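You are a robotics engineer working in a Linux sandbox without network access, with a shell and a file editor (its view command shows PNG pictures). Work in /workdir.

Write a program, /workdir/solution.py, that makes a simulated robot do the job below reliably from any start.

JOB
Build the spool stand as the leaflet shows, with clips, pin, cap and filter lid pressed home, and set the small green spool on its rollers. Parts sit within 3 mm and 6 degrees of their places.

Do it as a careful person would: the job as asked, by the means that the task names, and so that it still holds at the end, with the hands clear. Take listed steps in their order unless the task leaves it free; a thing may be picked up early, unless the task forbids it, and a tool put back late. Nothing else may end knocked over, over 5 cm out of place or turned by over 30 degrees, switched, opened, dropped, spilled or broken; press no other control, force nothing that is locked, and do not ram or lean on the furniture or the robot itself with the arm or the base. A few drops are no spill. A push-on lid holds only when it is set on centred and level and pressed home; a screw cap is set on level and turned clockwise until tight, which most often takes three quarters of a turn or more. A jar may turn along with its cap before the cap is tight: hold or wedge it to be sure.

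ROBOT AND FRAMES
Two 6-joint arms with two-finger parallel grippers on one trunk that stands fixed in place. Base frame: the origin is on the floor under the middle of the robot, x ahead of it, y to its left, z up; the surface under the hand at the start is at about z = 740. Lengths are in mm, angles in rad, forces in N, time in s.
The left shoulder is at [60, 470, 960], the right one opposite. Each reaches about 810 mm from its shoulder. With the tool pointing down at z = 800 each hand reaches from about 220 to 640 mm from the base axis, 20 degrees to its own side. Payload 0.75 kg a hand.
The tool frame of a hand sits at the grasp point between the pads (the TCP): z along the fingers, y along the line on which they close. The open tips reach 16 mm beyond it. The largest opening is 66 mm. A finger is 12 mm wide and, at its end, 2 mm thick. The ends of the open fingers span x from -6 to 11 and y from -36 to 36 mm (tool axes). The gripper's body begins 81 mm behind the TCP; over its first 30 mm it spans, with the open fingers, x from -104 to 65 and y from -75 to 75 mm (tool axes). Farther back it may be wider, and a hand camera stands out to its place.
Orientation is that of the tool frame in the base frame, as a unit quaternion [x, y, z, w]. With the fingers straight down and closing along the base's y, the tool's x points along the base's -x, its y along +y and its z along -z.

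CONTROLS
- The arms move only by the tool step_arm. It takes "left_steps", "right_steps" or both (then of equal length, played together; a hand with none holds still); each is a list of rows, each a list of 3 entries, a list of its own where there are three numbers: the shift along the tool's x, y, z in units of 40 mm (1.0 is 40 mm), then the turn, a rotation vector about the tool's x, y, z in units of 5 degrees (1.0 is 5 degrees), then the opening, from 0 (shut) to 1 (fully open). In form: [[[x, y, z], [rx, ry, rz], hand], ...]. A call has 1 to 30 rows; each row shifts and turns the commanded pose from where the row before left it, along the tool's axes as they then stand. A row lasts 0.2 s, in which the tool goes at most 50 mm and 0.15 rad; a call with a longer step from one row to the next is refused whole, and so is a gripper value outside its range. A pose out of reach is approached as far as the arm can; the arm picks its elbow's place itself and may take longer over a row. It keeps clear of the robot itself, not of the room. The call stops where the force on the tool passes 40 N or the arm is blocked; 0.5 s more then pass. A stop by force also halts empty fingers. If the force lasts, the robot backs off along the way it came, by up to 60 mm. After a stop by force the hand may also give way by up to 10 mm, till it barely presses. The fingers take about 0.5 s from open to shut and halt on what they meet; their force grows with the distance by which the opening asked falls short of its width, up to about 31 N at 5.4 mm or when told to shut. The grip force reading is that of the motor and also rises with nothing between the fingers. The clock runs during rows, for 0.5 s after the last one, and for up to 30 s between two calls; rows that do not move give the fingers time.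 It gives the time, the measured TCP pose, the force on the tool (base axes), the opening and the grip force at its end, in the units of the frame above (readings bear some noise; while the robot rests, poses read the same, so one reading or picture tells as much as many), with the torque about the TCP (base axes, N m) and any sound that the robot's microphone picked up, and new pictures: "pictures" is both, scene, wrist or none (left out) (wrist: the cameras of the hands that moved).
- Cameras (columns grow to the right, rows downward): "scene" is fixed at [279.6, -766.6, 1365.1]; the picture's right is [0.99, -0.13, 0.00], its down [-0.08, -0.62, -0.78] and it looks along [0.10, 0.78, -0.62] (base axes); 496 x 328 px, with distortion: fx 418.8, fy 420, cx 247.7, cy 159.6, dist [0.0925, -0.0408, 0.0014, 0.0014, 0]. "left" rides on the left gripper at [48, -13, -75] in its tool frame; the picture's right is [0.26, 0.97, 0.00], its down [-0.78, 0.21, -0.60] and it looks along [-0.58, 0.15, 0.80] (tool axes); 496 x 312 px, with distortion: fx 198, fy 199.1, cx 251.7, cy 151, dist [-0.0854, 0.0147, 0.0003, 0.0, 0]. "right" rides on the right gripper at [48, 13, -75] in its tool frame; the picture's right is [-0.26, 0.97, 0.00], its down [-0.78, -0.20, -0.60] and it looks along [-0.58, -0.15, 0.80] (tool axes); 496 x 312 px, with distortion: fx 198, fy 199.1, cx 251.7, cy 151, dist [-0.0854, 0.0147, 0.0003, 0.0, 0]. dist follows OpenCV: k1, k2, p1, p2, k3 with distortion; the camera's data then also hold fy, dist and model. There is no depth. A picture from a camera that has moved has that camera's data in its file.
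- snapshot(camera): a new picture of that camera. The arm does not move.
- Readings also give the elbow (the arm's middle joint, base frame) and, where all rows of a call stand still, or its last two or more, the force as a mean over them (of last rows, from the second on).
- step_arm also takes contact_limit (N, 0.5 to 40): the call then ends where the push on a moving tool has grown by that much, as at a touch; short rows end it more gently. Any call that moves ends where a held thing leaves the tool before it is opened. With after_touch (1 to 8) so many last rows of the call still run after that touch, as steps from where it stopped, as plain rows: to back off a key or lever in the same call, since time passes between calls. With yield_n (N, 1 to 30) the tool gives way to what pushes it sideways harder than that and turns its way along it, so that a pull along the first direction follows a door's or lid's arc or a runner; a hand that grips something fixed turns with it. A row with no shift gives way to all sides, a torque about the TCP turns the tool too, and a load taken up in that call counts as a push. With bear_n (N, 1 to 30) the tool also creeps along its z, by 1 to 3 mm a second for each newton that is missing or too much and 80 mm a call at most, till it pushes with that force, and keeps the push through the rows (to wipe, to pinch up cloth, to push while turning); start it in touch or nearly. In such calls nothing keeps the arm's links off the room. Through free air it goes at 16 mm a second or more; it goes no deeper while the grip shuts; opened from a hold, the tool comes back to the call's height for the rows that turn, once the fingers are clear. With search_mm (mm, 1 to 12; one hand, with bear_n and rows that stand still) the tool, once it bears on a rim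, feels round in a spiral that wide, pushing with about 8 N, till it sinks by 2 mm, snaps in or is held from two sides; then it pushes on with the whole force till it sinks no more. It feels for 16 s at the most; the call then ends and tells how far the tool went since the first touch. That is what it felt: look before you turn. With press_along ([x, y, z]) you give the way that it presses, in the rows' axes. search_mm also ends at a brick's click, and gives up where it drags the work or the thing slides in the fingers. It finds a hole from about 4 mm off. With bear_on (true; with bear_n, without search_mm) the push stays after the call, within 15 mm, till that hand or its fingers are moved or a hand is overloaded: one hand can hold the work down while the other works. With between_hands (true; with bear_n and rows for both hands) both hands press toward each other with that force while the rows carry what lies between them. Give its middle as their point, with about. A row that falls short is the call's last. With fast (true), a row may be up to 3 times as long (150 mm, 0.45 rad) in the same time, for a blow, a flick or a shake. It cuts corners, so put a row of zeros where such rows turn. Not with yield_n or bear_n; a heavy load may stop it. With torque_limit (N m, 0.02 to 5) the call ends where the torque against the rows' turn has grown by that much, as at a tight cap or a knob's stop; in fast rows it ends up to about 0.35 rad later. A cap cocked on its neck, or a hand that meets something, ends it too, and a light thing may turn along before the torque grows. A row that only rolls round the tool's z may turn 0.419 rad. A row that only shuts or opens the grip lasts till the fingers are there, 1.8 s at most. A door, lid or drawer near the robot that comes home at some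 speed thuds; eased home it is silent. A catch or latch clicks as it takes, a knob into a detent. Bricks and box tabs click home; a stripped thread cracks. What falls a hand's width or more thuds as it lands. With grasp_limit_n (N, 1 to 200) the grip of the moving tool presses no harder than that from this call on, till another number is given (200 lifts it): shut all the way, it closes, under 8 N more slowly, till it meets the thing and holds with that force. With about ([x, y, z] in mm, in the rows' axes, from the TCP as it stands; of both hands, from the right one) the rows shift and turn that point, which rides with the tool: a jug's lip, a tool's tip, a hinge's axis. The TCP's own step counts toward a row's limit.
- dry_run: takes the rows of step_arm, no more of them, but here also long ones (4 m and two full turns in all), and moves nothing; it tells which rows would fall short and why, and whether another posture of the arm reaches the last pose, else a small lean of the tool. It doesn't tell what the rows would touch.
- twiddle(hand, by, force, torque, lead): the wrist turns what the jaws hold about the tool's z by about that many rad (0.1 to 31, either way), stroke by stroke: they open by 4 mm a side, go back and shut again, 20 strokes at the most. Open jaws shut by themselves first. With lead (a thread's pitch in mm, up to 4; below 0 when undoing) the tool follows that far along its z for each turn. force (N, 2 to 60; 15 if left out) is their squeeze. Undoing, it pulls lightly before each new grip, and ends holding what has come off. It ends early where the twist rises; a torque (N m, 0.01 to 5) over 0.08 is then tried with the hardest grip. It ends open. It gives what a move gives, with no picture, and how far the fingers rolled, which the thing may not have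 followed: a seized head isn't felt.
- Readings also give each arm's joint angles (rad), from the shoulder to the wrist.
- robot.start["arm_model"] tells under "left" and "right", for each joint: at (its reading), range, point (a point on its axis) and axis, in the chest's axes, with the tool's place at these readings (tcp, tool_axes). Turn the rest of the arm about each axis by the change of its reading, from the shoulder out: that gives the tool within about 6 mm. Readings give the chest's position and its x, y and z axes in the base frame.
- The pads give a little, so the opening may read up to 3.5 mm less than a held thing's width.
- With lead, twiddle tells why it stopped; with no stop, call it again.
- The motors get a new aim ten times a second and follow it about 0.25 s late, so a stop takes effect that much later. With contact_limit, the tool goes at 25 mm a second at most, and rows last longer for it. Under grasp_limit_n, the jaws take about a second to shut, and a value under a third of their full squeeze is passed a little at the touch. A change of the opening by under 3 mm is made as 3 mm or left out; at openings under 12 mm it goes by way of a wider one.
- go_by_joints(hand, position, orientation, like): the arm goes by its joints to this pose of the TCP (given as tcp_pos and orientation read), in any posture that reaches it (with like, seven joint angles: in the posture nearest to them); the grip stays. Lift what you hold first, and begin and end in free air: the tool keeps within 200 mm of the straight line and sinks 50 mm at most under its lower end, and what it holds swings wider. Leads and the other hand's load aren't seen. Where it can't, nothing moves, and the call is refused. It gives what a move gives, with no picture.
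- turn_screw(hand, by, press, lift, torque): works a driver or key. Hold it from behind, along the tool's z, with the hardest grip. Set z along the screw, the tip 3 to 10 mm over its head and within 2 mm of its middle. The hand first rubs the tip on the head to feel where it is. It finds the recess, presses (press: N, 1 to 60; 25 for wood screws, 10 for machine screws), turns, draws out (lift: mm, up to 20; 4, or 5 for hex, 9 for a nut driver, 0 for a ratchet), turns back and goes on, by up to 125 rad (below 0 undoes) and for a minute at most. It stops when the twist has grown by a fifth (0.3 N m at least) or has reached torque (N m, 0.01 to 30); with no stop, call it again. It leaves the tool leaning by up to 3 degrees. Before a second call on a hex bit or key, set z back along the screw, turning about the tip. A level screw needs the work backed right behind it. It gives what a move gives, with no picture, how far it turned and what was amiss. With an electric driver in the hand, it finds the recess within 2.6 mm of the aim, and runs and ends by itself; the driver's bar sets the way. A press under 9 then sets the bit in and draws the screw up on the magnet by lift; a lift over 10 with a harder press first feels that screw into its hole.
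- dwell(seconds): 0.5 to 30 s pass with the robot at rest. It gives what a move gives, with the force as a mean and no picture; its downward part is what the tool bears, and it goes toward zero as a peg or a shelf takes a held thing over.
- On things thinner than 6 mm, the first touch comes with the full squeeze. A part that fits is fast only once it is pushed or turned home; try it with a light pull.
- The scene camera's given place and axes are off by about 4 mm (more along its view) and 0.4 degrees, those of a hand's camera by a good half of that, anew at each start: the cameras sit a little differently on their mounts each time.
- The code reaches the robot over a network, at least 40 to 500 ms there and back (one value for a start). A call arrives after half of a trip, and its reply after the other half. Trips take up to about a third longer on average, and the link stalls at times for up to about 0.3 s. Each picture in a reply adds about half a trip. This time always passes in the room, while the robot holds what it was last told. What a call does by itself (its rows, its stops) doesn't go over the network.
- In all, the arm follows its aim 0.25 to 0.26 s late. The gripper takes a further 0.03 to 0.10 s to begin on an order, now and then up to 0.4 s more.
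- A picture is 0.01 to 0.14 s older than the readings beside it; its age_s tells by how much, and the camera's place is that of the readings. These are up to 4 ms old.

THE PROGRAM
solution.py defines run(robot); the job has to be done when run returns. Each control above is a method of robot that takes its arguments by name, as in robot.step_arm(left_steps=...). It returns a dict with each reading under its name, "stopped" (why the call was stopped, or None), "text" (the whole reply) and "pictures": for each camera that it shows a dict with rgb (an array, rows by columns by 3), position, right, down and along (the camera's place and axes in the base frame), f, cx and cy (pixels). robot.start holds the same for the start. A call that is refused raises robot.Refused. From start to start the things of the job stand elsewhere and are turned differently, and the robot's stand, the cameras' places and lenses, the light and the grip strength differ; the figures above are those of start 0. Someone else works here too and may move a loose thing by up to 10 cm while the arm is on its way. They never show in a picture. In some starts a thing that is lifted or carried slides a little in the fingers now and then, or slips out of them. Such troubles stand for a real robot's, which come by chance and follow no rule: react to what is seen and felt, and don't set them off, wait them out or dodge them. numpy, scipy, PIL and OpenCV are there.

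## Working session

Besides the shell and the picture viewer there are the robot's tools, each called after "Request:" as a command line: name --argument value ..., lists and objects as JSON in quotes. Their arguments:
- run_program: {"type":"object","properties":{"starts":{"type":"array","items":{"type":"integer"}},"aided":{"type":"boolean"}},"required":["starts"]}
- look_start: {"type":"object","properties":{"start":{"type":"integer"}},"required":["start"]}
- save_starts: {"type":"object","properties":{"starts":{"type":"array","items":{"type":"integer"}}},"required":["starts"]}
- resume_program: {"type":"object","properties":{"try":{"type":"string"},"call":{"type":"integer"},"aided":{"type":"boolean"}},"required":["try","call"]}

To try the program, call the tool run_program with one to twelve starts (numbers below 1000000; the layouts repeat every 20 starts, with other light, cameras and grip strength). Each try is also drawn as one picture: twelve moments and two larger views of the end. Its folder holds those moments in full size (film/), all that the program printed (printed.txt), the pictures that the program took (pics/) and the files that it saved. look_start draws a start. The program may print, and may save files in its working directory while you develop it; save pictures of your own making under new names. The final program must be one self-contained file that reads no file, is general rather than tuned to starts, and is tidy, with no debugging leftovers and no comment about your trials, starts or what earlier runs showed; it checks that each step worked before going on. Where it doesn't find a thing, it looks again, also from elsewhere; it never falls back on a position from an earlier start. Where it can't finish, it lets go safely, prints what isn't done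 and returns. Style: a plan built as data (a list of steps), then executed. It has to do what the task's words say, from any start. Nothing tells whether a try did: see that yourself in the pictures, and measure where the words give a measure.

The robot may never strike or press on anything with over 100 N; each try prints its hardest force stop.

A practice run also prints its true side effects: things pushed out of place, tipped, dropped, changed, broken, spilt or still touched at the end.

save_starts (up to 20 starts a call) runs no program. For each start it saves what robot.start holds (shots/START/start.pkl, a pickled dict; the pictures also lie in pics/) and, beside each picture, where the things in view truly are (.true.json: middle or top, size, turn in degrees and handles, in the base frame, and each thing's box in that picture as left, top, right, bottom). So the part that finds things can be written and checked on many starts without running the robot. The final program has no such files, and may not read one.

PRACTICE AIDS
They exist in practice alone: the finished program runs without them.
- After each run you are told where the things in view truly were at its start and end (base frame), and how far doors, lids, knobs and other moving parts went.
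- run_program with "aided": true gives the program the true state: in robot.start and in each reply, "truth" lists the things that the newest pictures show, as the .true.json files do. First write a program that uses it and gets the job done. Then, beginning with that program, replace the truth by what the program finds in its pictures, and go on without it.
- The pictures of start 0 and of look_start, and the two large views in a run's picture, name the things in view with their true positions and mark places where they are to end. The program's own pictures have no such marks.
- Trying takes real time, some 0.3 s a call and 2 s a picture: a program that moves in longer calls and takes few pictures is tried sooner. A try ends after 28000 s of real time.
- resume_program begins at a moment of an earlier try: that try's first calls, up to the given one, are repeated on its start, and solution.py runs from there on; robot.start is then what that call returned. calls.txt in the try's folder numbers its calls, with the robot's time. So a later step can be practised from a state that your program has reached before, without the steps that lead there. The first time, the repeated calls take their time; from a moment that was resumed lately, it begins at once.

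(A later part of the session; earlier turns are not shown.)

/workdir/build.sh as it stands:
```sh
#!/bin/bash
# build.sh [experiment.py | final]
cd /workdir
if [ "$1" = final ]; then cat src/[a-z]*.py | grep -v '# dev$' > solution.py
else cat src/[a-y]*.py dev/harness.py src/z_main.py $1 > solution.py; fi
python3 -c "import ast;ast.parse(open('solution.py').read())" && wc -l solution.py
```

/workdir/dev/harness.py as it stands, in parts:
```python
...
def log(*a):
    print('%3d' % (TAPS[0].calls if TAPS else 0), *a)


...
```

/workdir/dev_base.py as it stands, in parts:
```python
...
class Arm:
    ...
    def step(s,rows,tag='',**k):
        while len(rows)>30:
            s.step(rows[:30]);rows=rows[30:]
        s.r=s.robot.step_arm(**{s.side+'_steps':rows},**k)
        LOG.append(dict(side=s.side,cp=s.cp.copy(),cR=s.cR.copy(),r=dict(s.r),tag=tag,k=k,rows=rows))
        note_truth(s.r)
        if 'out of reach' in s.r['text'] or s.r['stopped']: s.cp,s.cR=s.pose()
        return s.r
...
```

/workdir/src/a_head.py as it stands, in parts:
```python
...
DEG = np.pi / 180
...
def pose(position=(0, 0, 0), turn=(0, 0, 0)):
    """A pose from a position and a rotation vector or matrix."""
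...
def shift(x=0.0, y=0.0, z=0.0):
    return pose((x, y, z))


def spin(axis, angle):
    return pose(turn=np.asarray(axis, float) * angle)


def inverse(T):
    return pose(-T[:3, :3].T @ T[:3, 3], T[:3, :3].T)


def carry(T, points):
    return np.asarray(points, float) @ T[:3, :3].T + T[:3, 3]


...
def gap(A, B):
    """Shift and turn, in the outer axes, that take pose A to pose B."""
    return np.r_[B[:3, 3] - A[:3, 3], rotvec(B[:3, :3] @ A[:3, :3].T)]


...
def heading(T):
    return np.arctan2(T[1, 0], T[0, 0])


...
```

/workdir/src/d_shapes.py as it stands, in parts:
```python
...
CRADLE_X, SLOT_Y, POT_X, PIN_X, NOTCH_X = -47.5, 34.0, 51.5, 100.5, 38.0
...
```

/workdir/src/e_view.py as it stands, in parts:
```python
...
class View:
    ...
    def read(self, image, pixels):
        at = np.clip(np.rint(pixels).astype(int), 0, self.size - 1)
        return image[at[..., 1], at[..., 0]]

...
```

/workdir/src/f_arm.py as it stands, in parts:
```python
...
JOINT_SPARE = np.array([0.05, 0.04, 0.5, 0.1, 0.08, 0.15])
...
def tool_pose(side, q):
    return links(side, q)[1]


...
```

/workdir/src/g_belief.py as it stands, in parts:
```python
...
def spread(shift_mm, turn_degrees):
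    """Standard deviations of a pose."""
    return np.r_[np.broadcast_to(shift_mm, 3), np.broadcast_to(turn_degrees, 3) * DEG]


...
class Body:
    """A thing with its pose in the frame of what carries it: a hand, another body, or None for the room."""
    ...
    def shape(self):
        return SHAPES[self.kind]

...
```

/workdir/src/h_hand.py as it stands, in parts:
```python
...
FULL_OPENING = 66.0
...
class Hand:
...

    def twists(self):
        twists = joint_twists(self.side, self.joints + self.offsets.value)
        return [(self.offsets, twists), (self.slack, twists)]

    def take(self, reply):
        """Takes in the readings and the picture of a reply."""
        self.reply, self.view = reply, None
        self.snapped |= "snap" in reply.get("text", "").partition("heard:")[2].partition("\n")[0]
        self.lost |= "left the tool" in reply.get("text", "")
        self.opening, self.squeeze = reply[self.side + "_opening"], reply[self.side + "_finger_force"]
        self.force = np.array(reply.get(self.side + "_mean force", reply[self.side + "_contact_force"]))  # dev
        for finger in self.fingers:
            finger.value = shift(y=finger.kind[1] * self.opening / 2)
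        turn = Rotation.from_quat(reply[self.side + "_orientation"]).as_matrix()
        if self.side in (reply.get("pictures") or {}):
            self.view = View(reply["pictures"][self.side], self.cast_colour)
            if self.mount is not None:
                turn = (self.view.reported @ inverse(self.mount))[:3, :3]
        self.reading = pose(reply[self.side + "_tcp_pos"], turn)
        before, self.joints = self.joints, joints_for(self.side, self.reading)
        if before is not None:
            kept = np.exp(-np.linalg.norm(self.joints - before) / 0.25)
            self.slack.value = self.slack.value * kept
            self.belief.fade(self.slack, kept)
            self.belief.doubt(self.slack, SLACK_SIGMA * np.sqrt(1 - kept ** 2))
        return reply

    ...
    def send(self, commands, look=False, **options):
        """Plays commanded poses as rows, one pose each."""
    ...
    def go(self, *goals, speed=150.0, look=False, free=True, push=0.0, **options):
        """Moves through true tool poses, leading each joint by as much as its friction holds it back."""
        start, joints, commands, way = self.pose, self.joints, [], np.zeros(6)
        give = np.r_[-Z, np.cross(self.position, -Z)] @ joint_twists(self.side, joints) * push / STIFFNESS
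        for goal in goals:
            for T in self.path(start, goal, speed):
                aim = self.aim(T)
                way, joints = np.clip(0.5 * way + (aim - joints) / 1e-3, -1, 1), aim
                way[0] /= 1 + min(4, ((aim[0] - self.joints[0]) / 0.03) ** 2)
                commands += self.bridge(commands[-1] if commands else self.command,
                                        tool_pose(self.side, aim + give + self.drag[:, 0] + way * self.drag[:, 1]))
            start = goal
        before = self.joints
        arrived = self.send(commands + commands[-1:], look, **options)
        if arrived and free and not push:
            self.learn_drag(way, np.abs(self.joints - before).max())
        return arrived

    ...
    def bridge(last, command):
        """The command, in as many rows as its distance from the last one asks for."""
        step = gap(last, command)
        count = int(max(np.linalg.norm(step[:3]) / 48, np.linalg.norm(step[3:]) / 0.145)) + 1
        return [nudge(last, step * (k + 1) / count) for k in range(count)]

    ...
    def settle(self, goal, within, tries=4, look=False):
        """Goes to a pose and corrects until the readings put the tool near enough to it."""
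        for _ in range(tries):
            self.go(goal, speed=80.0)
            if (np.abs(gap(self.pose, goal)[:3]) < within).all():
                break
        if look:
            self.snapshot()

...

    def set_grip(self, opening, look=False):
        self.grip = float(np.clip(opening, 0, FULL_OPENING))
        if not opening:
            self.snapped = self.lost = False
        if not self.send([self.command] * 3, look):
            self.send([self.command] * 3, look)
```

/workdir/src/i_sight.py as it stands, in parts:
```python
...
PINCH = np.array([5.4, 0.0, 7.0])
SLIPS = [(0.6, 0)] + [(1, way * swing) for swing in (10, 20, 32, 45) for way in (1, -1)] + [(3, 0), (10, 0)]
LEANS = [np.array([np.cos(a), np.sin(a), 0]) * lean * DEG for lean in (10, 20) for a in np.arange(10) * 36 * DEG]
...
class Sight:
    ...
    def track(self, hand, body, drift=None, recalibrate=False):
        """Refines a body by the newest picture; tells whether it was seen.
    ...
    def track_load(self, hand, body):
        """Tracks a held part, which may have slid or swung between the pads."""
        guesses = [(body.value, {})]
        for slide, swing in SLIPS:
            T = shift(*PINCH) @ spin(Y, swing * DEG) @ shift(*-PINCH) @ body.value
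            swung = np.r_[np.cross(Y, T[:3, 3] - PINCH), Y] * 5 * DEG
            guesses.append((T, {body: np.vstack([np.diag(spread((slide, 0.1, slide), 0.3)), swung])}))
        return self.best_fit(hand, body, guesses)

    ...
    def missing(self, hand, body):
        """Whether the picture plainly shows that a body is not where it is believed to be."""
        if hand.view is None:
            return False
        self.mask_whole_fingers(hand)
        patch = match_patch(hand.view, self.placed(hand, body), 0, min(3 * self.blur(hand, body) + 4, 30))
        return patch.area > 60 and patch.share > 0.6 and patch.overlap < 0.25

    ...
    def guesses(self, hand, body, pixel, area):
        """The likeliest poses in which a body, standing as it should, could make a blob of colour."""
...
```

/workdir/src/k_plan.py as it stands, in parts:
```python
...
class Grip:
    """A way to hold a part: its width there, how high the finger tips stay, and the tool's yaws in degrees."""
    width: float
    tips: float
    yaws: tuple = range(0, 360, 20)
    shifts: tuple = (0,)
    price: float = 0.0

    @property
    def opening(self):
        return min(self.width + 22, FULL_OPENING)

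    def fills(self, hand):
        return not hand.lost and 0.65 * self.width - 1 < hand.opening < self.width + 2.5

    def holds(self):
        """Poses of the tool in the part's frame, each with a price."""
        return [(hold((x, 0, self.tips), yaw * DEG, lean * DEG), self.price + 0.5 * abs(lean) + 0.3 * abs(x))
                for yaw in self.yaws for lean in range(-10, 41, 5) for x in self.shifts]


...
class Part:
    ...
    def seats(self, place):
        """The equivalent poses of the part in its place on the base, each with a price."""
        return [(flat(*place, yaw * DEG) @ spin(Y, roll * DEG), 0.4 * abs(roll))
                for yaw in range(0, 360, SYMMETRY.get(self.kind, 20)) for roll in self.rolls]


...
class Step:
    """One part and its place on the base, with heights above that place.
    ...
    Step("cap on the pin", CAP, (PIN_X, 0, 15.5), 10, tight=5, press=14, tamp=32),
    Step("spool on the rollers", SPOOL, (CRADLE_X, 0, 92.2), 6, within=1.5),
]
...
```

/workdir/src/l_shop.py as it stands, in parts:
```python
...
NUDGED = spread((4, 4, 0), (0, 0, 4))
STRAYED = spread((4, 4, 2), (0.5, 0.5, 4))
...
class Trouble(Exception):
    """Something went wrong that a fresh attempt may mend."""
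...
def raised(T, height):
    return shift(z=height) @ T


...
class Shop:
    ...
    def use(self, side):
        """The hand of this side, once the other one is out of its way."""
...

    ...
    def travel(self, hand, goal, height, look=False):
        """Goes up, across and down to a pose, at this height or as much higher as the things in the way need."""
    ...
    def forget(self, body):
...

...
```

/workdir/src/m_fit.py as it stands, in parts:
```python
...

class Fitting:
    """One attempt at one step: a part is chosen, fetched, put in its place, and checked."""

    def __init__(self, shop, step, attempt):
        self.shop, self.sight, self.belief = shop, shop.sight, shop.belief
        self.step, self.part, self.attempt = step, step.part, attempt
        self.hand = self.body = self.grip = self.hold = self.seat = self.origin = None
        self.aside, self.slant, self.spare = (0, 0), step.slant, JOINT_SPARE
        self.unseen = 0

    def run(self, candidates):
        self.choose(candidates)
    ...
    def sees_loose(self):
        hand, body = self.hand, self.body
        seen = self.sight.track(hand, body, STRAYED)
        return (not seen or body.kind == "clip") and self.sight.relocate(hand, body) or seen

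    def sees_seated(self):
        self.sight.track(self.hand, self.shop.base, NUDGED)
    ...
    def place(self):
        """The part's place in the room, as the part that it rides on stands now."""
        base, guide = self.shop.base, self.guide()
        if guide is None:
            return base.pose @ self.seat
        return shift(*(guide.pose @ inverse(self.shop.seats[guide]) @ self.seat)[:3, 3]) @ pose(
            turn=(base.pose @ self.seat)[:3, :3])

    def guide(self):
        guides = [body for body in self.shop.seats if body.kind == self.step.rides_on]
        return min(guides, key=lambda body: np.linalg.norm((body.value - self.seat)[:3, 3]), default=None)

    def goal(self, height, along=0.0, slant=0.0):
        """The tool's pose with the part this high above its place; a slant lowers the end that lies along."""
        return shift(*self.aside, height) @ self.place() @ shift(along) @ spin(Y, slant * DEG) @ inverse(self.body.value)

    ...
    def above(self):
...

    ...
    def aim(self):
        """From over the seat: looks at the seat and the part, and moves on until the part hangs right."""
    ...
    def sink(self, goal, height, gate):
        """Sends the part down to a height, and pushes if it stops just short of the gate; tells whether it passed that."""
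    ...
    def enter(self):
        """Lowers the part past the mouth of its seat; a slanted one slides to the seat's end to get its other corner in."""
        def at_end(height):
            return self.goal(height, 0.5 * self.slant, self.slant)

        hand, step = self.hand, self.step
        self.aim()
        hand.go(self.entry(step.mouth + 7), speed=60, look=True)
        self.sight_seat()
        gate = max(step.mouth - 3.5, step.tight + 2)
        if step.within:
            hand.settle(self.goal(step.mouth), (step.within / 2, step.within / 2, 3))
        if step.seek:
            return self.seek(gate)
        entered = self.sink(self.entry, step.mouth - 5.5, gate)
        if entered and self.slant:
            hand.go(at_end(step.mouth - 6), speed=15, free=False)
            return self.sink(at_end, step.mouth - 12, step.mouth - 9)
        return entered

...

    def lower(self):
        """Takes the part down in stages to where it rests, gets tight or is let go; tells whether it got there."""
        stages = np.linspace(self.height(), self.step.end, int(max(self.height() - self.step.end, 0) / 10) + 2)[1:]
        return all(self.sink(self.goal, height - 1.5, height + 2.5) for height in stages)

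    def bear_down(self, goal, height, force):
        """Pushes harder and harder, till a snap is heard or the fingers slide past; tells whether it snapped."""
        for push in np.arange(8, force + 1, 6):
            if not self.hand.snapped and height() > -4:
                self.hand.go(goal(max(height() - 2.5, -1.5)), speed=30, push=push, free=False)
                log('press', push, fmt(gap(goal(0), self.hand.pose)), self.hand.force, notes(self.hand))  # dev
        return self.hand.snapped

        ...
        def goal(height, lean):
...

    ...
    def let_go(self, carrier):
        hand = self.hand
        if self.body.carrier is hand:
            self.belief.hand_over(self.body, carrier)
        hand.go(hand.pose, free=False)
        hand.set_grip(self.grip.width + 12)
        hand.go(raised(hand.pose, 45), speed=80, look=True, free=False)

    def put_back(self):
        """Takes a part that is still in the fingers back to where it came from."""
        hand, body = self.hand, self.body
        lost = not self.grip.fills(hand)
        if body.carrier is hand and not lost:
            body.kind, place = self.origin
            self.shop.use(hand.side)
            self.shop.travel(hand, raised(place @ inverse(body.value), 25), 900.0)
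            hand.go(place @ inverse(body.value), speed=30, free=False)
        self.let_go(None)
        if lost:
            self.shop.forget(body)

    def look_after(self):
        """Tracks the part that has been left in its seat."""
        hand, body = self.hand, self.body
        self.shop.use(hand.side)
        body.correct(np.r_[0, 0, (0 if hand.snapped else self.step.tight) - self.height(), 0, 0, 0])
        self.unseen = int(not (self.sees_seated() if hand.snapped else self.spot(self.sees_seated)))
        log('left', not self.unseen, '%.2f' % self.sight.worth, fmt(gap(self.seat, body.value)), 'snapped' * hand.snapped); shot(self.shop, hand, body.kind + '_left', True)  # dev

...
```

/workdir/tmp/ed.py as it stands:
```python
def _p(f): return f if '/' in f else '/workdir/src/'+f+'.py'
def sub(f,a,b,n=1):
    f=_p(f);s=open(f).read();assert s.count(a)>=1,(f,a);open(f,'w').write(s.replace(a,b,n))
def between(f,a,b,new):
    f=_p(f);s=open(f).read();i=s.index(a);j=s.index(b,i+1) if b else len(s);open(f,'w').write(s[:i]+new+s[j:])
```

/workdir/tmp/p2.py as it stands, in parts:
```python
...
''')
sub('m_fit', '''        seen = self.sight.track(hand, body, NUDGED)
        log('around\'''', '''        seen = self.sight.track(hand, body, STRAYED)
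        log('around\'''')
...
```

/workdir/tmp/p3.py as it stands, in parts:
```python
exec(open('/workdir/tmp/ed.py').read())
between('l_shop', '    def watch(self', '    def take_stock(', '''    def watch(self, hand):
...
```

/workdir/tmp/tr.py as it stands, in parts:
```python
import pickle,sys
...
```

```bash
cd /workdir && grep -vE '^\s*$' runs/036_start77/printed.txt | sed -n '/^221 ==/,/^226/p' | cut -c1-140; python3 tmp/tr.py 036_start77 cap 205 226 | cut -c1-120 | awk 'NR%4==1 || NR>15'; grep -E 'found (cap|wad)' runs/036_start77/printed.txt runs/036_start90/printed.txt; grep -vE '^\s*$' runs/036_start90/printed.txt | sed -n '/^164 ==/,/^168/p' | cut -c1-140;  grep -vE '^\s*$' runs/036_start78/printed.txt | sed -n '/^230 ==/,/^243/p' | cut -c1-140; python3 tmp/tr.py 036_start78 'guide' 230 240 | cut -c1-160
```

```text
221 == cap on the pin right price 18 lean 0/0
222 found cap [ 448.7 -361.3  744. ] 0.94 0.92
222 hover True 0.00 [-16.6 53.7 -0.0 | 0.0 -0.0 4.6]
cap on the pin, attempt 1: the part is not as it was
222 == cap on the pin right price 18 lean 0/0
223 found cap [ 438.4 -320.7  744. ] 0.94 0.89
223 hover True 0.00 [-10.3 40.6 0.0 | -0.0 -0.0 2.0]
cap on the pin, attempt 2: the part is not as it was
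223 == cap on the pin right price 18 lean 0/0
224 hover True 0.90 [-0.0 0.5 -0.1 | 0.0 0.0 -1.0]
225 around True 0.90 [0.5 0.9 -0.8 | 0.0 -0.2 -0.3]
227 shut 14.7 31.7 True 0.89 [-0.5 -0.3 0.1 | 0.2 -0.6 -0.3]
229 seat 0.92 [-0.8 0.1 43.7 | 0.0 0.2 -0.1]
229 load 0.84 [0.2 -0.2 0.1 | 1.0 -1.1 0.5]
230 seat 1.00 [0.5 -0.3 14.7 | -0.2 0.1 0.2]
231 try 7.0 [-0.3 -0.0 4.1 | 0.1 0.0 -0.5] [2.4 1.9 3.8] 
232 press 8 [0.0 0.1 1.1 | 0.0 -0.0 -0.0] [-4.6 -7.2  8.9] 
233 press 14 [0.5 0.5 -0.3 | 0.3 -0.1 0.4] [ 0.9  2.4 20.1] heard: snap
236 left True 0.89 [-0.4 0.4 -0.2 | -0.2 0.2 -0.1] snapped
236 == spool on the rollers left price 3 lean 0/0
238 hover True 0.97 [-0.8 3.0 1.7 | 0.0 -0.1 0.0]
239 around True 0.99 [-0.6 -0.6 -1.0 | -0.1 0.2 0.0]
241 shut 44.5 31.9 True 1.00 [-0.5 -0.6 0.1 | -0.1 0.1 0.3]
243 base unseen 0.00
244 watch True -3 1.00 
245 seat 0.00 [-0.6 0.1 33.8 | 0.3 0.1 -0.1]
245 load 0.97 [-0.5 -0.5 -0.2 | -0.1 -0.0 -0.1]
246 seat 0.00 [0.1 1.9 8.4 | 0.5 -0.0 0.1]
250 try 2.5 [-0.4 -0.3 0.8 | -0.2 0.1 -0.2] [ 1.  -0.4  0.3] 
253 left True 0.99 [-0.9 -1.9 -0.6 | -0.2 0.1 0.1] 
spool on the rollers, attempt 1: the part sits off its middle
253 == spool on the rollers right price 1 lean 0/0
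255 hover True 0.99 [-0.1 -2.1 1.1 | -0.1 0.0 -0.3]
256 around True 0.90 [0.6 1.4 10.0 | 1.2 -0.4 -0.1]
261 shut 44.5 32.2 True 0.88 [-0.6 -0.7 -0.5 | 0.1 0.3 -0.1]
263 base unseen 0.00
264 watch True -3 1.00 
265 seat 0.00 [-0.3 -0.4 34.7 | -0.6 -0.7 -0.3]
265 load 0.75 [0.7 0.0 0.7 | 0.4 0.1 0.0]
266 seat 0.00 [0.9 -1.5 12.2 | -0.4 -0.0 0.3]
271 try 2.5 [-0.7 -0.3 -0.6 | 0.0 0.0 0.3] [ 6.3 12.1 -0.2] 
274 left True 0.98 [1.0 -0.5 0.5 | -0.2 -0.1 0.0] 
The spool stand is built and the spool is on its rollers.
.
205 step r [297.5, -136.6, 778.8] 19.7 [] 
209 step r [487.0, -336.8, 812.4] 53.8 [([464.0, -412.0, 751.0], -102.0)] 
213 step r [484.4, -335.5, 792.0] 30.9 [([464.0, -412.0, 751.0], -102.0)] 
217 step r [296.5, -137.5, 788.6] 30.9 [] 
220 step r [296.6, -136.3, 778.7] 43.9 [] 
221 step r [297.5, -136.0, 823.9] 43.9 [] 
222 step r [469.1, -413.1, 814.0] 37.8 [([450.0, -358.0, 752.0], -103.0)] 
223 step r [455.7, -355.7, 814.3] 37.8 [([439.0, -317.0, 751.0], -103.0)] 
224 step r [443.3, -313.2, 815.0] 37.8 [([439.0, -317.0, 751.0], -103.0)] 
225 step r [441.9, -314.3, 764.8] 37.8 [([439.0, -317.0, 751.0], -103.0)] 
226 step r [442.2, -313.6, 763.5] 37.8 [([439.0, -317.0, 751.0], -103.0)] 
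runs/036_start77/printed.txt:  9 found wad [ 405.7 -316.9  744. ] 0.94 0.81
runs/036_start77/printed.txt: 10 found cap [ 466.1 -404.4  744. ] 1.00 0.76
runs/036_start77/printed.txt:222 found cap [ 448.7 -361.3  744. ] 0.94 0.92
runs/036_start77/printed.txt:223 found cap [ 438.4 -320.7  744. ] 0.94 0.89
runs/036_start90/printed.txt:  6 found wad [ 390.5 -301.5  744. ] 0.96 0.82
runs/036_start90/printed.txt:  9 found cap [ 501.2 -357.4  744. ] 1.00 0.74
runs/036_start90/printed.txt:165 found wad [ 456.1 -245.3  744. ] 0.82 0.89
164 == wad in the pot right price 64 lean 0/0
165 found wad [ 456.1 -245.3  744. ] 0.82 0.89
165 hover True 0.00 [43.4 51.6 1.1 | -0.2 -0.2 5.8]
wad in the pot, attempt 1: the part is not as it was
165 == wad in the pot right price 65 lean 0/0
166 hover True 0.91 [1.0 -0.2 -0.1 | 0.1 0.0 -5.2]
167 around True 0.94 [-0.8 -0.6 -0.4 | 0.8 -0.4 -0.6]
170 shut 17.9 27.9 True 0.81 [1.1 0.7 -0.4 | 0.1 -0.3 -2.4]
172 seat 1.00 [-2.7 2.7 63.1 | 0.0 0.2 0.3]
172 load 0.75 [-1.1 -1.0 0.1 | 0.6 -0.4 3.1]
173 seat 1.00 [1.6 -2.2 35.0 | 0.0 0.0 -0.7]
174 try 26.5 [1.0 -0.2 24.6 | 0.1 -0.2 -0.2] [1.8 2.3 3.7] 
175 try 20.8 [0.7 -0.3 16.1 | -0.0 -0.2 0.0] [0.1 0.6 3.1] 
176 try 14.5 [0.7 -0.5 9.8 | -0.1 -0.1 0.2] [-2.8 -2.6  3.8] 
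179 left True 1.00 [0.3 -0.1 0.7 | 0.0 0.8 -0.1] 
179 == lid on the pot right price 10 lean 0/0
180 hover True 0.90 [-0.2 0.1 0.1 | 0.0 -0.0 -0.3]
181 around True 0.96 [-0.9 0.1 -0.8 | -0.3 -0.8 -0.2]
183 shut 35.5 27.7 True 0.84 [0.1 0.1 -1.1 | -0.1 -0.2 0.2]
185 seat 1.00 [-0.6 -1.2 35.2 | -0.1 0.3 0.1]
185 load 0.86 [-0.2 0.1 1.2 | -0.2 -0.3 -0.2]
186 seat 1.00 [-0.5 1.1 11.1 | -0.1 0.0 0.1]
187 try 2.5 [0.4 1.3 5.2 | 0.0 -0.2 -0.0] [3.5 6.2 7. ] 
188 search 2.5 [0.1 -1.0 -0.3 | 1.5 -0.9 0.4] [1.2 3.  6.3] the right tool went since the first touch: [-0.5, -2.3, -5.3] / heard: snap / st
191 left True 0.93 [0.2 0.1 -0.1 | 0.9 -0.7 0.3] snapped
191 == pin in its hole right price 41 lean 0/0
194 hover True 0.77 [-1.6 -0.4 -0.6 | 0.1 -0.0 0.6]
195 around True 0.93 [-0.6 -0.6 -4.5 | -0.0 0.1 0.4]
198 shut 6.6 28.0 True 0.93 [-0.3 0.1 -0.0 | 0.5 0.4 0.5]
200 seat 1.00 [-1.4 0.2 46.9 | 0.2 0.3 0.2]
200 load 1.00 [0.0 -0.0 -0.1 | 0.2 -0.5 -0.1]
201 seat 0.99 [-0.8 -2.5 16.1 | -0.6 0.3 -0.1]
202 try 10.5 [0.4 0.2 12.9 | 0.2 -0.4 0.0] [-3.8 -3.8  7.5] 
203 search 10.5 [0.1 0.0 5.1 | 0.3 -0.5 -0.1] [-0.1 -1.   6. ] the right tool went since the first touch: [-0.6, -0.2, -7.7] / stopped in ro
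204 press 8 [0.0 -0.1 5.1 | 0.1 0.0 -0.1] [-12.6 -11.7   7.8] 
205 press 14 [0.1 0.3 3.9 | -0.1 -0.1 0.0] [-5.1 -4.3 13.3] 
208 left True 0.78 [0.3 -0.2 11.6 | -0.9 -0.4 -0.0] 
213 tamp [0.5 -0.2 5.5 | 0.2 -0.3 -0.0]
214 press 8 [0.7 0.2 4.8 | 0.1 -0.2 -0.0] [-10.2 -10.7   9.6] 
215 press 14 [0.1 -0.5 0.5 | -0.2 -0.1 0.0] [-3.2 -2.  15.3] heard: snap
217 left True 0.70 [0.7 0.6 0.3 | 0.5 0.9 -0.0] snapped
217 == pulley on the pin right price 46 lean 0/0
218 hover True 0.96 [-0.5 -0.1 0.0 | 0.0 -0.0 1.6]
219 around True 0.94 [-0.7 1.0 2.4 | 0.1 -0.1 -0.3]
224 shut 30.8 27.9 True 0.88 [-0.4 0.2 -2.9 | -0.3 0.5 3.0]
226 seat 1.00 [-1.6 -1.2 58.3 | -0.2 -0.0 0.4]
226 load 0.89 [0.7 0.0 2.3 | 0.1 -1.1 -0.1]
227 seat 1.00 [0.9 -0.2 30.4 | -0.0 0.3 -0.2]
228 try 22.5 [1.2 0.6 25.1 | 0.0 0.0 -0.1] [7.5 6.2 7.4] 
229 search 22.5 [0.3 0.5 0.3 | 0.1 0.0 -0.2] [2.5 2.1 4.7] the right tool went since the first touch: [-0.7, -0.2, -24.7] / stopped in row 2
232 left True 0.95 [0.0 0.5 1.5 | -0.5 -0.3 -0.0] 
232 == cap on the pin right price 19 lean 0/0
235 hover True 0.95 [-0.6 -0.0 0.0 | 0.0 0.0 -4.9]
236 around True 0.85 [-0.9 0.1 -2.2 | 0.1 -0.2 -1.1]
238 shut 14.8 28.2 True 0.83 [0.9 0.1 1.5 | 0.6 -1.1 0.1]
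240 seat 1.00 [-2.3 -0.1 40.9 | -0.0 0.1 -0.1]
240 load 0.84 [-1.5 -0.2 -1.4 | 0.4 -2.2 0.2]
241 seat 1.00 [0.6 0.3 15.9 | -0.2 -0.1 -0.0]
242 try 7.0 [1.0 0.2 4.5 | 0.1 0.1 -0.1] [2.5 3.9 3.5] 
243 press 8 [0.3 -0.1 0.9 | -0.1 0.0 0.0] [0.2 1.5 3.7] 
244 press 14 [1.3 0.4 -0.5 | 0.1 -0.3 0.0] [-4.8 -4.6 17.2] heard: snap
247 left True 0.89 [0.3 0.4 0.0 | 0.2 0.6 0.1] snapped
247 == spool on the rollers left price 3 lean 0/0
249 hover True 0.98 [0.7 2.7 1.8 | 0.0 0.1 -0.2]
250 around True 0.99 [1.2 1.4 -0.5 | -0.0 -0.2 0.2]
252 shut 44.9 28.2 True 1.00 [-0.3 1.0 0.6 | -0.0 0.2 0.3]
254 base unseen 0.00
255 watch True -21 0.87 
256 seat 0.00 [-0.3 0.7 38.2 | 0.6 -0.6 -0.2]
256 load 0.71 [1.2 -0.2 0.1 | -0.3 -0.1 -0.2]
257 seat 0.00 [-0.3 0.8 6.6 | 0.3 0.7 0.2]
261 try 2.5 [-1.4 -0.0 -1.6 | 0.1 0.3 0.1] [ 10.  -17.6  -1.1] 
264 left True 0.95 [-1.1 -0.9 -0.3 | -0.3 0.1 0.3] 
The spool stand is built and the spool is on its rollers.
.
230 == pulley on the pin right price 58 lean 0/0
231 hover True 0.97 [-1.3 -0.2 0.1 | -0.0 0.0 -2.1]
232 around False 0.00 [0.5 1.0 -0.6 | 0.1 -0.2 0.2]
235 shut 0.0 26.2 False 0.00 [0.5 -0.7 0.0 | 0.2 -0.2 -0.1]
238 forget pulley [ 550.5 -289.5  744.3]
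pulley on the pin, attempt 1: the part is not in the fingers
239 found pulley [ 514.3 -239.   744. ] 1.00 0.97
239 == pulley on the pin right price 55 lean 0/0
240 hover True 0.95 [-0.2 0.2 0.1 | -0.0 0.0 0.3]
241 around True 0.97 [0.9 0.0 1.0 | -0.0 -0.1 0.1]
243 shut 30.1 33.1 True 0.95 [-1.5 -0.8 -1.9 | -0.0 0.5 -0.4]
230 step r [499.6, -72.6, 819.0] 19.7 [([546.0, -290.0, 751.0], -88.0)] 
231 step r [553.8, -285.5, 811.3] 53.8 [([546.0, -290.0, 751.0], -88.0)] 
232 step r [550.0, -287.9, 760.8] 53.8 [([515.0, -238.0, 751.0], -87.0)] 
233 step r [552.6, -286.8, 761.5] 53.8 [([515.0, -238.0, 751.0], -87.0)] 
234 step r [551.2, -286.5, 760.5] 53.8 [([515.0, -238.0, 751.0], -87.0)] 
235 step r [550.1, -286.2, 760.2] 0.0 [([514.0, -238.0, 751.0], -87.0)] 
236 step r [549.9, -286.2, 760.2] 0.0 [([514.0, -238.0, 751.0], -87.0)] 
237 step r [549.1, -286.7, 760.8] 43.8 [([515.0, -238.0, 751.0], -87.0)] 
238 step r [548.2, -286.8, 804.1] 43.8 [([515.0, -238.0, 751.0], -87.0)] 
239 step r [474.0, -291.7, 879.0] 43.8 [([515.0, -238.0, 751.0], -87.0)] 
240 step r [519.2, -237.3, 815.0] 53.9 [([515.0, -238.0, 751.0], -87.0)] 
```

```bash
cd /workdir && python3 - <<'E'
exec(open('tmp/ed.py').read())
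# hand
sub('h_hand','''        self.force = np.array(reply.get(self.side + "_mean force", reply[self.side + "_contact_force"]))  # dev''','''        self.force = np.array(reply.get(self.side + "_mean force", reply[self.side + "_contact_force"]))''')
sub('h_hand','''    def twists(self):
        twists = joint''','''    @property
    def bearing_down(self):
        return self.force[2] > 7

    def twists(self):
        twists = joint''')
sub('h_hand','if arrived and free and not push:','if arrived and free and not push and not self.bearing_down:')
sub('h_hand','''            if (np.abs(gap(self.pose, goal)[:3]) < within).all():''','''            if (np.abs(gap(self.pose, goal)[:3]) < within).all() or self.bearing_down:''')
between('h_hand','    def set_grip',None,'''    def set_grip(self, opening, look=False):
        """Moves the fingers, with no lead left on the joints, so that the arm does not creep meanwhile."""
        self.grip = float(np.clip(opening, 0, FULL_OPENING))
        if not opening:
            self.snapped = self.lost = False
        for _ in range(2):
            still = tool_pose(self.side, self.joints + self.drag[:, 0])
            if self.send(self.bridge(self.command, still) + [still] * 2, look):
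                break


''')
# slips
sub('i_sight','''            guesses.append((T, {body: np.vstack([np.diag(spread((slide, 0.1, slide), 0.3)), swung])}))''','''            sunk = np.r_[hand.pose[2, :3] * (slide, 0, slide), 0, 0, 0]
            guesses.append((T, {body: np.vstack([np.diag(spread((aside, 0.1, aside), 0.3)), swung, sunk])}))''')
sub('i_sight','for slide, swing in SLIPS:','for slide, aside, swing in SLIPS:')
sub('i_sight','SLIPS = [(0.6, 0)] + [(1, way * swing) for swing in (10, 20, 32, 45) for way in (1, -1)] + [(3, 0), (10, 0)]',
 'SLIPS = [(0.8, 0.3, 0), *[(1, 0.5, way * swing) for swing in (10, 20, 32, 45) for way in (1, -1)], (4, 0.5, 0), (10, 6, 0)]')
# plan
sub('k_plan','(CRADLE_X, 0, 92.2), 6, within=1.5)','(CRADLE_X, 0, 92.2), 22, within=1.5)')
# fitting
between('m_fit','ASIDE = ','\n\n\nclass Fitting','''# Offsets of successive tries: along the camera's view, in which a held part's place is least sure, and across it.
ASIDE = [(0, 0), (0, 0), (1.5, 0), (-1.5, 0), (0, 0), (0, 1.3), (0, -1.3), (3, 0), (-3, 0),
         (1.8, 1.3), (-1.8, -1.3), (1.8, -1.3), (-1.8, 1.3), (0, 0)]''')
sub('m_fit','''        self.aside, self.slant, self.spare = (0, 0), step.slant, JOINT_SPARE
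''','''        self.bed, self.aside, self.slant, self.spare = shop.base, (0, 0), step.slant, JOINT_SPARE
''')
sub('m_fit','''        seen = self.sight.track(hand, body, STRAYED)
        log('around',''','''        seen = self.sight.track(hand, body, STRAYED)
        if not seen and self.sight.missing(hand, body):
            raise Trouble("the part is no longer there")
        log('around',''')
sub('m_fit','''        seen = self.sight.track(hand, body, STRAYED)
        log('shut',''','''        seen = self.sight.track(hand, body, NUDGED)
        log('shut',''')
between('m_fit','        base, guide = self.shop.base, self.guide()','    def guide','''        place, guide = self.bed.pose @ self.seat, self.guide()
        if guide is None:
            return place
        return pose((guide.pose @ inverse(self.shop.seats[guide]) @ self.seat)[:3, 3], place[:3, :3])

''')
sub('m_fit','''        return shift(*self.aside, height) @ self.place() @ shift(along) @ spin(Y, slant * DEG) @ inverse(self.body.value)''',
'''        T = self.place() @ shift(along) @ spin(Y, slant * DEG) @ inverse(self.body.value)
        return shift(*carry(spin(Z, heading(T)), (*self.aside, height))) @ T''')
sub('m_fit','''        if step.within:
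            hand.settle(self.goal(step.mouth), (step.within / 2, step.within / 2, 3))
''','''        self.centre(step.mouth + 4)
''')
between('m_fit','    def lower(self)','    def bear_down','''    def centre(self, height):
        """Over a seat with play, which will not guide the part, brings it to rest right over its place."""
        if self.step.within and height > self.step.end:
            self.hand.settle(self.goal(height), (self.step.within / 2, self.step.within / 2, 3))

    def lower(self):
        """Takes the part down in stages to where it rests, gets tight or is let go; tells whether it got there."""
        for height in np.linspace(self.height(), self.step.end, int(max(self.height() - self.step.end, 0) / 10) + 2)[1:]:
            self.centre(height)
            if not self.sink(self.goal, height - 1.5, height + 2.5):
                return False
        return True

''')
between('m_fit','    def put_back','    def look_after','''    def put_back(self):
        """Takes a part that is still in the fingers back to where it came from, and into its rest there."""
        hand, body, (kind, place) = self.hand, self.body, self.origin
        if body.carrier is hand and self.grip.fills(hand):
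            self.step = Step("part back in its rest", self.part, (0, 0, 0), max(self.step.mouth, 13), within=2)
            self.bed, self.seat, self.aside = Body(None, place), np.eye(4), (0, 0)
            self.shop.use(hand.side)
            self.shop.travel(hand, self.above(), 900.0)
            with suppress(Trouble):
                for self.aside in ASIDE:
                    self.centre(self.step.mouth + 4)
                    if self.lower():
                        break
        lost, body.kind = not self.grip.fills(hand), kind
        self.let_go(None)
        if lost:
            self.shop.forget(body)

''')
sub('m_fit','''        hand, body = self.hand, self.body
        hand.go(raised(body.pose @ self.hold, 25)''','''        hand, body = self.hand, self.body
        self.origin = body.kind, body.pose
        hand.go(raised(body.pose @ self.hold, 25)''')
sub('m_fit','''        hand.go(hand.pose, free=False)
        hand.set_grip(self.grip.width + 12)''','''        hand.go(hand.pose, free=False)
        hand.set_grip(max(self.grip.width + 12, hand.grip))''')
E
./build.sh; cat dev/e20.py
```

```text
2197 solution.py

PLAN[:] = [s for s in PLAN if s.part in (CHEEK, ROLLER, SPOOL)]
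_finish = finish
def finish(shop):
    step = PLAN[-1]
    rng = np.random.default_rng(0)
    def true():
        h = shop.hands['left']; h.snapshot()
        T = {t['name']: t for t in h.reply['truth']}
        b, s = T.get('spool stand base'), T.get('small green spool')
        if b and s:
            a = np.radians(b['yaw']); p = np.array(s['centre']) - b['centre']
            log('TRUE y %.1f z %.0f yaw %.0f' % (-p[0] * np.sin(a) + p[1] * np.cos(a), s['centre'][2], (s['yaw'] - b['yaw'] + 90) % 180 - 90))
    for k in range(3):
        body = shop.sight.of_kind('spool')[0]
        shop.seats.pop(body, None)
        f = Fitting(shop, step, 9)
        try:
            f.run([body])
        except Trouble as t:
            log('trouble', t)
        true()
        def est(h):
            saved = shop.belief.save()
            shop.belief.doubt(body, ON_ROLLERS)
            ok = shop.sight.track(h, body)
            log('EST', h.side, ok, fmt(gap(f.seat, body.value))); shot(shop, h, 'est', True)
            shop.belief.restore(saved)
        L = shop.hands['left']
        if shop.watch(L): est(shop.hands['right'])
        shop.use('left')
        T = shift(*(L.pose[:3, :3] @ (110, 0, 0))[:2]) @ L.pose
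        if within_reach('left', T):
            shop.travel(L, T, T[2, 3], look=True)
            if shop.sight.track(L, shop.base, NUDGED): est(L)
    _finish(shop)
```

```bash
cd /workdir && cat > dev/e21.py <<'E'

_insert = Fitting.insert
def insert(self):
    if self.attempt == 1:
        self.aim()
        raise Trouble("test of put_back")
    _insert(self)
Fitting.insert = insert
_pb = Fitting.put_back
def put_back(self):
    _pb(self)
    T = [t for t in self.hand.reply['truth'] if 'tray' not in t['name'] and 'base' not in t['name']]
    t = min(T, key=lambda t: np.linalg.norm(np.array(t['centre']) - carry(self.origin[1], self.body.shape.middle)))
    log('back', self.body.kind, t['centre'][2], 'tilt', t['tilt'], 'h %.1f' % self.height())
Fitting.put_back = put_back
E
./build.sh dev/e21.py
```

```text
2212 solution.py
```

Request:
run_program --starts '[96,108,100,101,102,103]' --aided true

```text
start 96: the program ran to its end; ended at 990 s after 533 calls; force stops 0; side effects: none; picture: runs/037_start96/film.png
truly, at the start (base frame, mm): spool stand base middle [484.0, 33.0, 750.0], turned 47.0 degrees; side cheek middle [364.0, 355.0, 770.0], turned -73.0 degrees; spool roller middle [409.0, 276.0, 758.0], turned -73.0 degrees; side cheek middle [422.0, 372.0, 770.0], turned -73.0 degrees; spool roller middle [424.0, 223.0, 758.0], turned -73.0 degrees; filter pot middle [455.0, -168.0, 761.0], turned -88.0 degrees; filter wad middle [458.0, -238.0, 759.0], turned -88.0 degrees; guide pulley middle [533.0, -235.0, 751.0], turned -88.0 degrees; small green spool middle [518.0, 345.0, 814.0], turned -73.0 degrees; axle clip middle [380.0, -166.0, 756.0], turned -88.0 degrees; axle clip middle [382.0, -221.0, 756.0], turned -88.0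 degrees; axle clip middle [385.0, -276.0, 756.0], turned -88.0 degrees; axle clip middle [387.0, -331.0, 756.0], turned -88.0 degrees; filter lid middle [461.0, -313.0, 752.0], turned -88.0 degrees; pulley pin middle [530.0, -165.0, 764.0], turned -88.0 degrees; pin cap middle [536.0, -310.0, 751.0], turned -88.0 degrees
truly, at the end (base frame, mm): spool stand base middle [423.0, -25.0, 750.0], turned -22.0 degrees; side cheek middle [366.0, -38.0, 772.0], turned -22.0 degrees; spool roller middle [415.0, -21.0, 780.0], turned 158.0 degrees; filter pot middle [470.0, -44.0, 763.0], turned -74.0 degrees; guide pulley middle [516.0, -63.0, 767.0], turned 50.0 degrees; small green spool middle [380.0, -5.0, 851.0], turned -22.0 degrees; axle clip middle [401.0, -53.0, 798.0], turned 158.0 degrees; axle clip middle [331.0, -24.0, 798.0], turned 158.0 degrees; filter lid middle [470.0, -44.0, 782.0], turned -61.0 degrees; pin cap middle [516.0, -62.0, 783.0], turned -74.0 degrees; spool stand parts tray middle [461.0, 329.0, 746.0], turned -74.0 degrees; spool stand fittings tray middle [469.0, -245.0, 748.0], turned -87.0 degrees

start 108: the program ran to its end; ended at 1128 s after 551 calls; force stops 0; side effects: none; picture: runs/037_start108/film.png
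truly, at the start (base frame, mm): spool stand base middle [447.0, 13.0, 750.0], turned 153.0 degrees; side cheek middle [361.0, 335.0, 770.0], turned -80.0 degrees; spool roller middle [396.0, 251.0, 758.0], turned -80.0 degrees; side cheek middle [420.0, 346.0, 770.0], turned -80.0 degrees; spool roller middle [406.0, 197.0, 758.0], turned -80.0 degrees; filter pot middle [433.0, -193.0, 761.0], turned -82.0 degrees; filter wad middle [442.0, -263.0, 759.0], turned -82.0 degrees; guide pulley middle [517.0, -253.0, 751.0], turned -82.0 degrees; small green spool middle [513.0, 309.0, 814.0], turned -80.0 degrees; axle clip middle [358.0, -198.0, 756.0], turned -82.0 degrees; axle clip middle [365.0, -253.0, 756.0], turned -82.0 degrees; axle clip middle [373.0, -307.0, 756.0], turned -82.0 degrees; axle clip middle [380.0, -362.0, 756.0], turned -82.0 degrees; filter lid middle [452.0, -337.0, 752.0], turned -82.0 degrees; pulley pin middle [507.0, -183.0, 764.0], turned -82.0 degrees; pin cap middle [527.0, -327.0, 751.0], turned -82.0 degrees
truly, at the end (base frame, mm): spool stand base middle [426.0, -26.0, 750.0], turned -35.0 degrees; side cheek middle [368.0, -27.0, 772.0], turned -34.0 degrees; side cheek middle [407.0, 29.0, 772.0], turned -35.0 degrees; spool roller middle [419.0, -20.0, 780.0], turned 146.0 degrees; filter pot middle [469.0, -54.0, 763.0], turned -82.0 degrees; guide pulley middle [509.0, -83.0, 767.0], turned 58.0 degrees; small green spool middle [388.0, 3.0, 851.0], turned -34.0 degrees; axle clip middle [400.0, -48.0, 798.0], turned 146.0 degrees; axle clip middle [337.0, -5.0, 798.0], turned -35.0 degrees; filter lid middle [469.0, -54.0, 782.0], turned -65.0 degrees; pin cap middle [509.0, -83.0, 783.0], turned -36.0 degrees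; spool stand fittings tray middle [446.0, -271.0, 748.0], turned -82.0 degrees; spool stand parts tray middle [453.0, 297.0, 746.0], turned -80.0 degrees

start 100: the program ran to its end; ended at 1049 s after 571 calls; force stops 0; side effects: none; picture: runs/037_start100/film.png
truly, at the start (base frame, mm): spool stand base middle [432.0, 56.0, 750.0], turned 91.0 degrees; side cheek middle [369.0, 394.0, 770.0], turned -84.0 degrees; spool roller middle [399.0, 308.0, 758.0], turned -84.0 degrees; side cheek middle [429.0, 400.0, 770.0], turned -84.0 degrees; spool roller middle [405.0, 253.0, 758.0], turned -84.0 degrees; filter pot middle [434.0, -185.0, 761.0], turned -75.0 degrees; filter wad middle [452.0, -253.0, 759.0], turned -75.0 degrees; guide pulley middle [524.0, -234.0, 751.0], turned -75.0 degrees; small green spool middle [519.0, 357.0, 814.0], turned -84.0 degrees; axle clip middle [360.0, -199.0, 756.0], turned -75.0 degrees; axle clip middle [374.0, -252.0, 756.0], turned -75.0 degrees; axle clip middle [388.0, -305.0, 756.0], turned -75.0 degrees; axle clip middle [402.0, -358.0, 756.0], turned -75.0 degrees; filter lid middle [471.0, -325.0, 752.0], turned -75.0 degrees; pulley pin middle [507.0, -166.0, 764.0], turned -75.0 degrees; pin cap middle [543.0, -306.0, 751.0], turned -75.0 degrees
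truly, at the end (base frame, mm): spool stand base middle [377.0, -27.0, 750.0], turned -31.0 degrees; side cheek middle [319.0, -31.0, 772.0], turned -31.0 degrees; spool roller middle [304.0, 18.0, 780.0], turned -31.0 degrees; side cheek middle [354.0, 27.0, 772.0], turned 149.0 degrees; spool roller middle [369.0, -22.0, 780.0], turned 149.0 degrees; filter pot middle [422.0, -53.0, 763.0], turned -62.0 degrees; guide pulley middle [463.0, -79.0, 767.0], turned -105.0 degrees; small green spool middle [336.0, -2.0, 851.0], turned -31.0 degrees; axle clip middle [386.0, 8.0, 798.0], turned -32.0 degrees; axle clip middle [321.0, 47.0, 798.0], turned 150.0 degrees; axle clip middle [351.0, -51.0, 798.0], turned 149.0 degrees; axle clip middle [286.0, -12.0, 798.0], turned -31.0 degrees; filter lid middle [422.0, -53.0, 782.0], turned -51.0 degrees; pin cap middle [463.0, -79.0, 784.0], turned -88.0 degrees; spool stand parts tray middle [461.0, 349.0, 746.0], turned -84.0 degrees; spool stand fittings tray middle [456.0, -264.0, 748.0], turned -75.0 degrees

start 101: the program ran to its end; ended at 1330 s after 610 calls; force stops 0; side effects: none; picture: runs/037_start101/film.png
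truly, at the start (base frame, mm): spool stand base middle [476.0, 100.0, 750.0], turned -74.0 degrees; side cheek middle [331.0, 474.0, 770.0], turned -85.0 degrees; spool roller middle [359.0, 387.0, 758.0], turned -85.0 degrees; side cheek middle [391.0, 479.0, 770.0], turned -85.0 degrees; spool roller middle [364.0, 333.0, 758.0], turned -85.0 degrees; filter pot middle [389.0, -148.0, 761.0], turned -75.0 degrees; filter wad middle [407.0, -215.0, 759.0], turned -75.0 degrees; guide pulley middle [480.0, -195.0, 751.0], turned -75.0 degrees; small green spool middle [480.0, 434.0, 814.0], turned -85.0 degrees; axle clip middle [315.0, -163.0, 756.0], turned -75.0 degrees; axle clip middle [330.0, -216.0, 756.0], turned -75.0 degrees; axle clip middle [344.0, -269.0, 756.0], turned -75.0 degrees; axle clip middle [359.0, -322.0, 756.0], turned -75.0 degrees; filter lid middle [427.0, -287.0, 752.0], turned -75.0 degrees; pulley pin middle [461.0, -128.0, 764.0], turned -75.0 degrees; pin cap middle [500.0, -267.0, 751.0], turned -75.0 degrees
truly, at the end (base frame, mm): spool stand base middle [374.0, 21.0, 750.0], turned -30.0 degrees; side cheek middle [316.0, 15.0, 772.0], turned -30.0 degrees; spool roller middle [300.0, 64.0, 780.0], turned -30.0 degrees; side cheek middle [350.0, 74.0, 772.0], turned 150.0 degrees; filter pot middle [419.0, -5.0, 763.0], turned -70.0 degrees; guide pulley middle [461.0, -29.0, 767.0], turned 59.0 degrees; small green spool middle [335.0, 45.0, 852.0], turned -26.0 degrees; axle clip middle [283.0, 34.0, 798.0], turned -30.0 degrees; axle clip middle [349.0, -4.0, 798.0], turned 150.0 degrees; axle clip middle [383.0, 55.0, 798.0], turned -29.0 degrees; axle clip middle [317.0, 93.0, 798.0], turned -28.0 degrees; filter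 lid middle [419.0, -5.0, 782.0], turned -67.0 degrees; pin cap middle [461.0, -30.0, 783.0], turned -39.0 degrees; spool stand parts tray middle [421.0, 427.0, 746.0], turned -85.0 degrees; spool stand fittings tray middle [415.0, -225.0, 748.0], turned -75.0 degrees

start 102: the program ran to its end; ended at 1054 s after 571 calls; force stops 0; side effects: none; picture: runs/037_start102/film.png
truly, at the start (base frame, mm): spool stand base middle [427.0, 53.0, 750.0], turned 108.0 degrees; side cheek middle [290.0, 416.0, 770.0], turned -85.0 degrees; spool roller middle [317.0, 329.0, 758.0], turned -85.0 degrees; side cheek middle [350.0, 421.0, 770.0], turned -85.0 degrees; spool roller middle [322.0, 274.0, 758.0], turned -85.0 degrees; filter pot middle [350.0, -186.0, 761.0], turned -94.0 degrees; filter wad middle [345.0, -256.0, 759.0], turned -94.0 degrees; guide pulley middle [420.0, -261.0, 751.0], turned -94.0 degrees; small green spool middle [439.0, 375.0, 814.0], turned -85.0 degrees; axle clip middle [275.0, -177.0, 756.0], turned -94.0 degrees; axle clip middle [272.0, -231.0, 756.0], turned -94.0 degrees; axle clip middle [268.0, -286.0, 756.0], turned -94.0 degrees; axle clip middle [265.0, -341.0, 756.0], turned -94.0 degrees; filter lid middle [341.0, -331.0, 752.0], turned -94.0 degrees; pulley pin middle [425.0, -191.0, 764.0], turned -94.0 degrees; pin cap middle [415.0, -336.0, 751.0], turned -94.0 degrees
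truly, at the end (base frame, mm): spool stand base middle [350.0, -23.0, 750.0], turned -23.0 degrees; side cheek middle [293.0, -35.0, 772.0], turned -23.0 degrees; spool roller middle [271.0, 12.0, 780.0], turned -23.0 degrees; spool roller middle [342.0, -19.0, 780.0], turned 157.0 degrees; filter pot middle [398.0, -44.0, 763.0], turned -77.0 degrees; guide pulley middle [442.0, -63.0, 767.0], turned -93.0 degrees; small green spool middle [307.0, -3.0, 851.0], turned -23.0 degrees; axle clip middle [328.0, -51.0, 798.0], turned 156.0 degrees; axle clip middle [258.0, -20.0, 798.0], turned 155.0 degrees; filter lid middle [398.0, -44.0, 782.0], turned -65.0 degrees; pin cap middle [443.0, -63.0, 783.0], turned -74.0 degrees; spool stand parts tray middle [380.0, 369.0, 746.0], turned -86.0 degrees; spool stand fittings tray middle [349.0, -270.0, 748.0], turned -93.0 degrees

start 103: the program ran to its end; ended at 1116 s after 559 calls; force stops 0; side effects: none; picture: runs/037_start103/film.png
truly, at the start (base frame, mm): spool stand base middle [486.0, 37.0, 750.0], turned 67.0 degrees; side cheek middle [345.0, 430.0, 770.0], turned -87.0 degrees; spool roller middle [369.0, 342.0, 758.0], turned -87.0 degrees; side cheek middle [405.0, 433.0, 770.0], turned -87.0 degrees; spool roller middle [372.0, 287.0, 758.0], turned -87.0 degrees; filter pot middle [432.0, -186.0, 761.0], turned -80.0 degrees; filter wad middle [443.0, -255.0, 759.0], turned -80.0 degrees; guide pulley middle [517.0, -242.0, 751.0], turned -80.0 degrees; small green spool middle [493.0, 383.0, 814.0], turned -87.0 degrees; axle clip middle [357.0, -193.0, 756.0], turned -80.0 degrees; axle clip middle [366.0, -247.0, 756.0], turned -80.0 degrees; axle clip middle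 [375.0, -302.0, 756.0], turned -80.0 degrees; axle clip middle [384.0, -356.0, 756.0], turned -80.0 degrees; filter lid middle [456.0, -329.0, 752.0], turned -80.0 degrees; pulley pin middle [506.0, -173.0, 764.0], turned -80.0 degrees; pin cap middle [530.0, -316.0, 751.0], turned -80.0 degrees
truly, at the end (base frame, mm): spool stand base middle [410.0, -28.0, 750.0], turned -26.0 degrees; side cheek middle [353.0, -39.0, 772.0], turned -26.0 degrees; spool roller middle [402.0, -25.0, 780.0], turned 154.0 degrees; filter pot middle [456.0, -50.0, 763.0], turned -56.0 degrees; guide pulley middle [501.0, -72.0, 767.0], turned 50.0 degrees; small green spool middle [368.0, -8.0, 851.0], turned -26.0 degrees; axle clip middle [387.0, -55.0, 798.0], turned 153.0 degrees; axle clip middle [319.0, -22.0, 798.0], turned 154.0 degrees; filter lid middle [456.0, -50.0, 782.0], turned -22.0 degrees; pin cap middle [501.0, -72.0, 783.0], turned -75.0 degrees; spool stand parts tray middle [433.0, 380.0, 746.0], turned -88.0 degrees; spool stand fittings tray middle [446.0, -264.0, 748.0], turned -80.0 degrees
```

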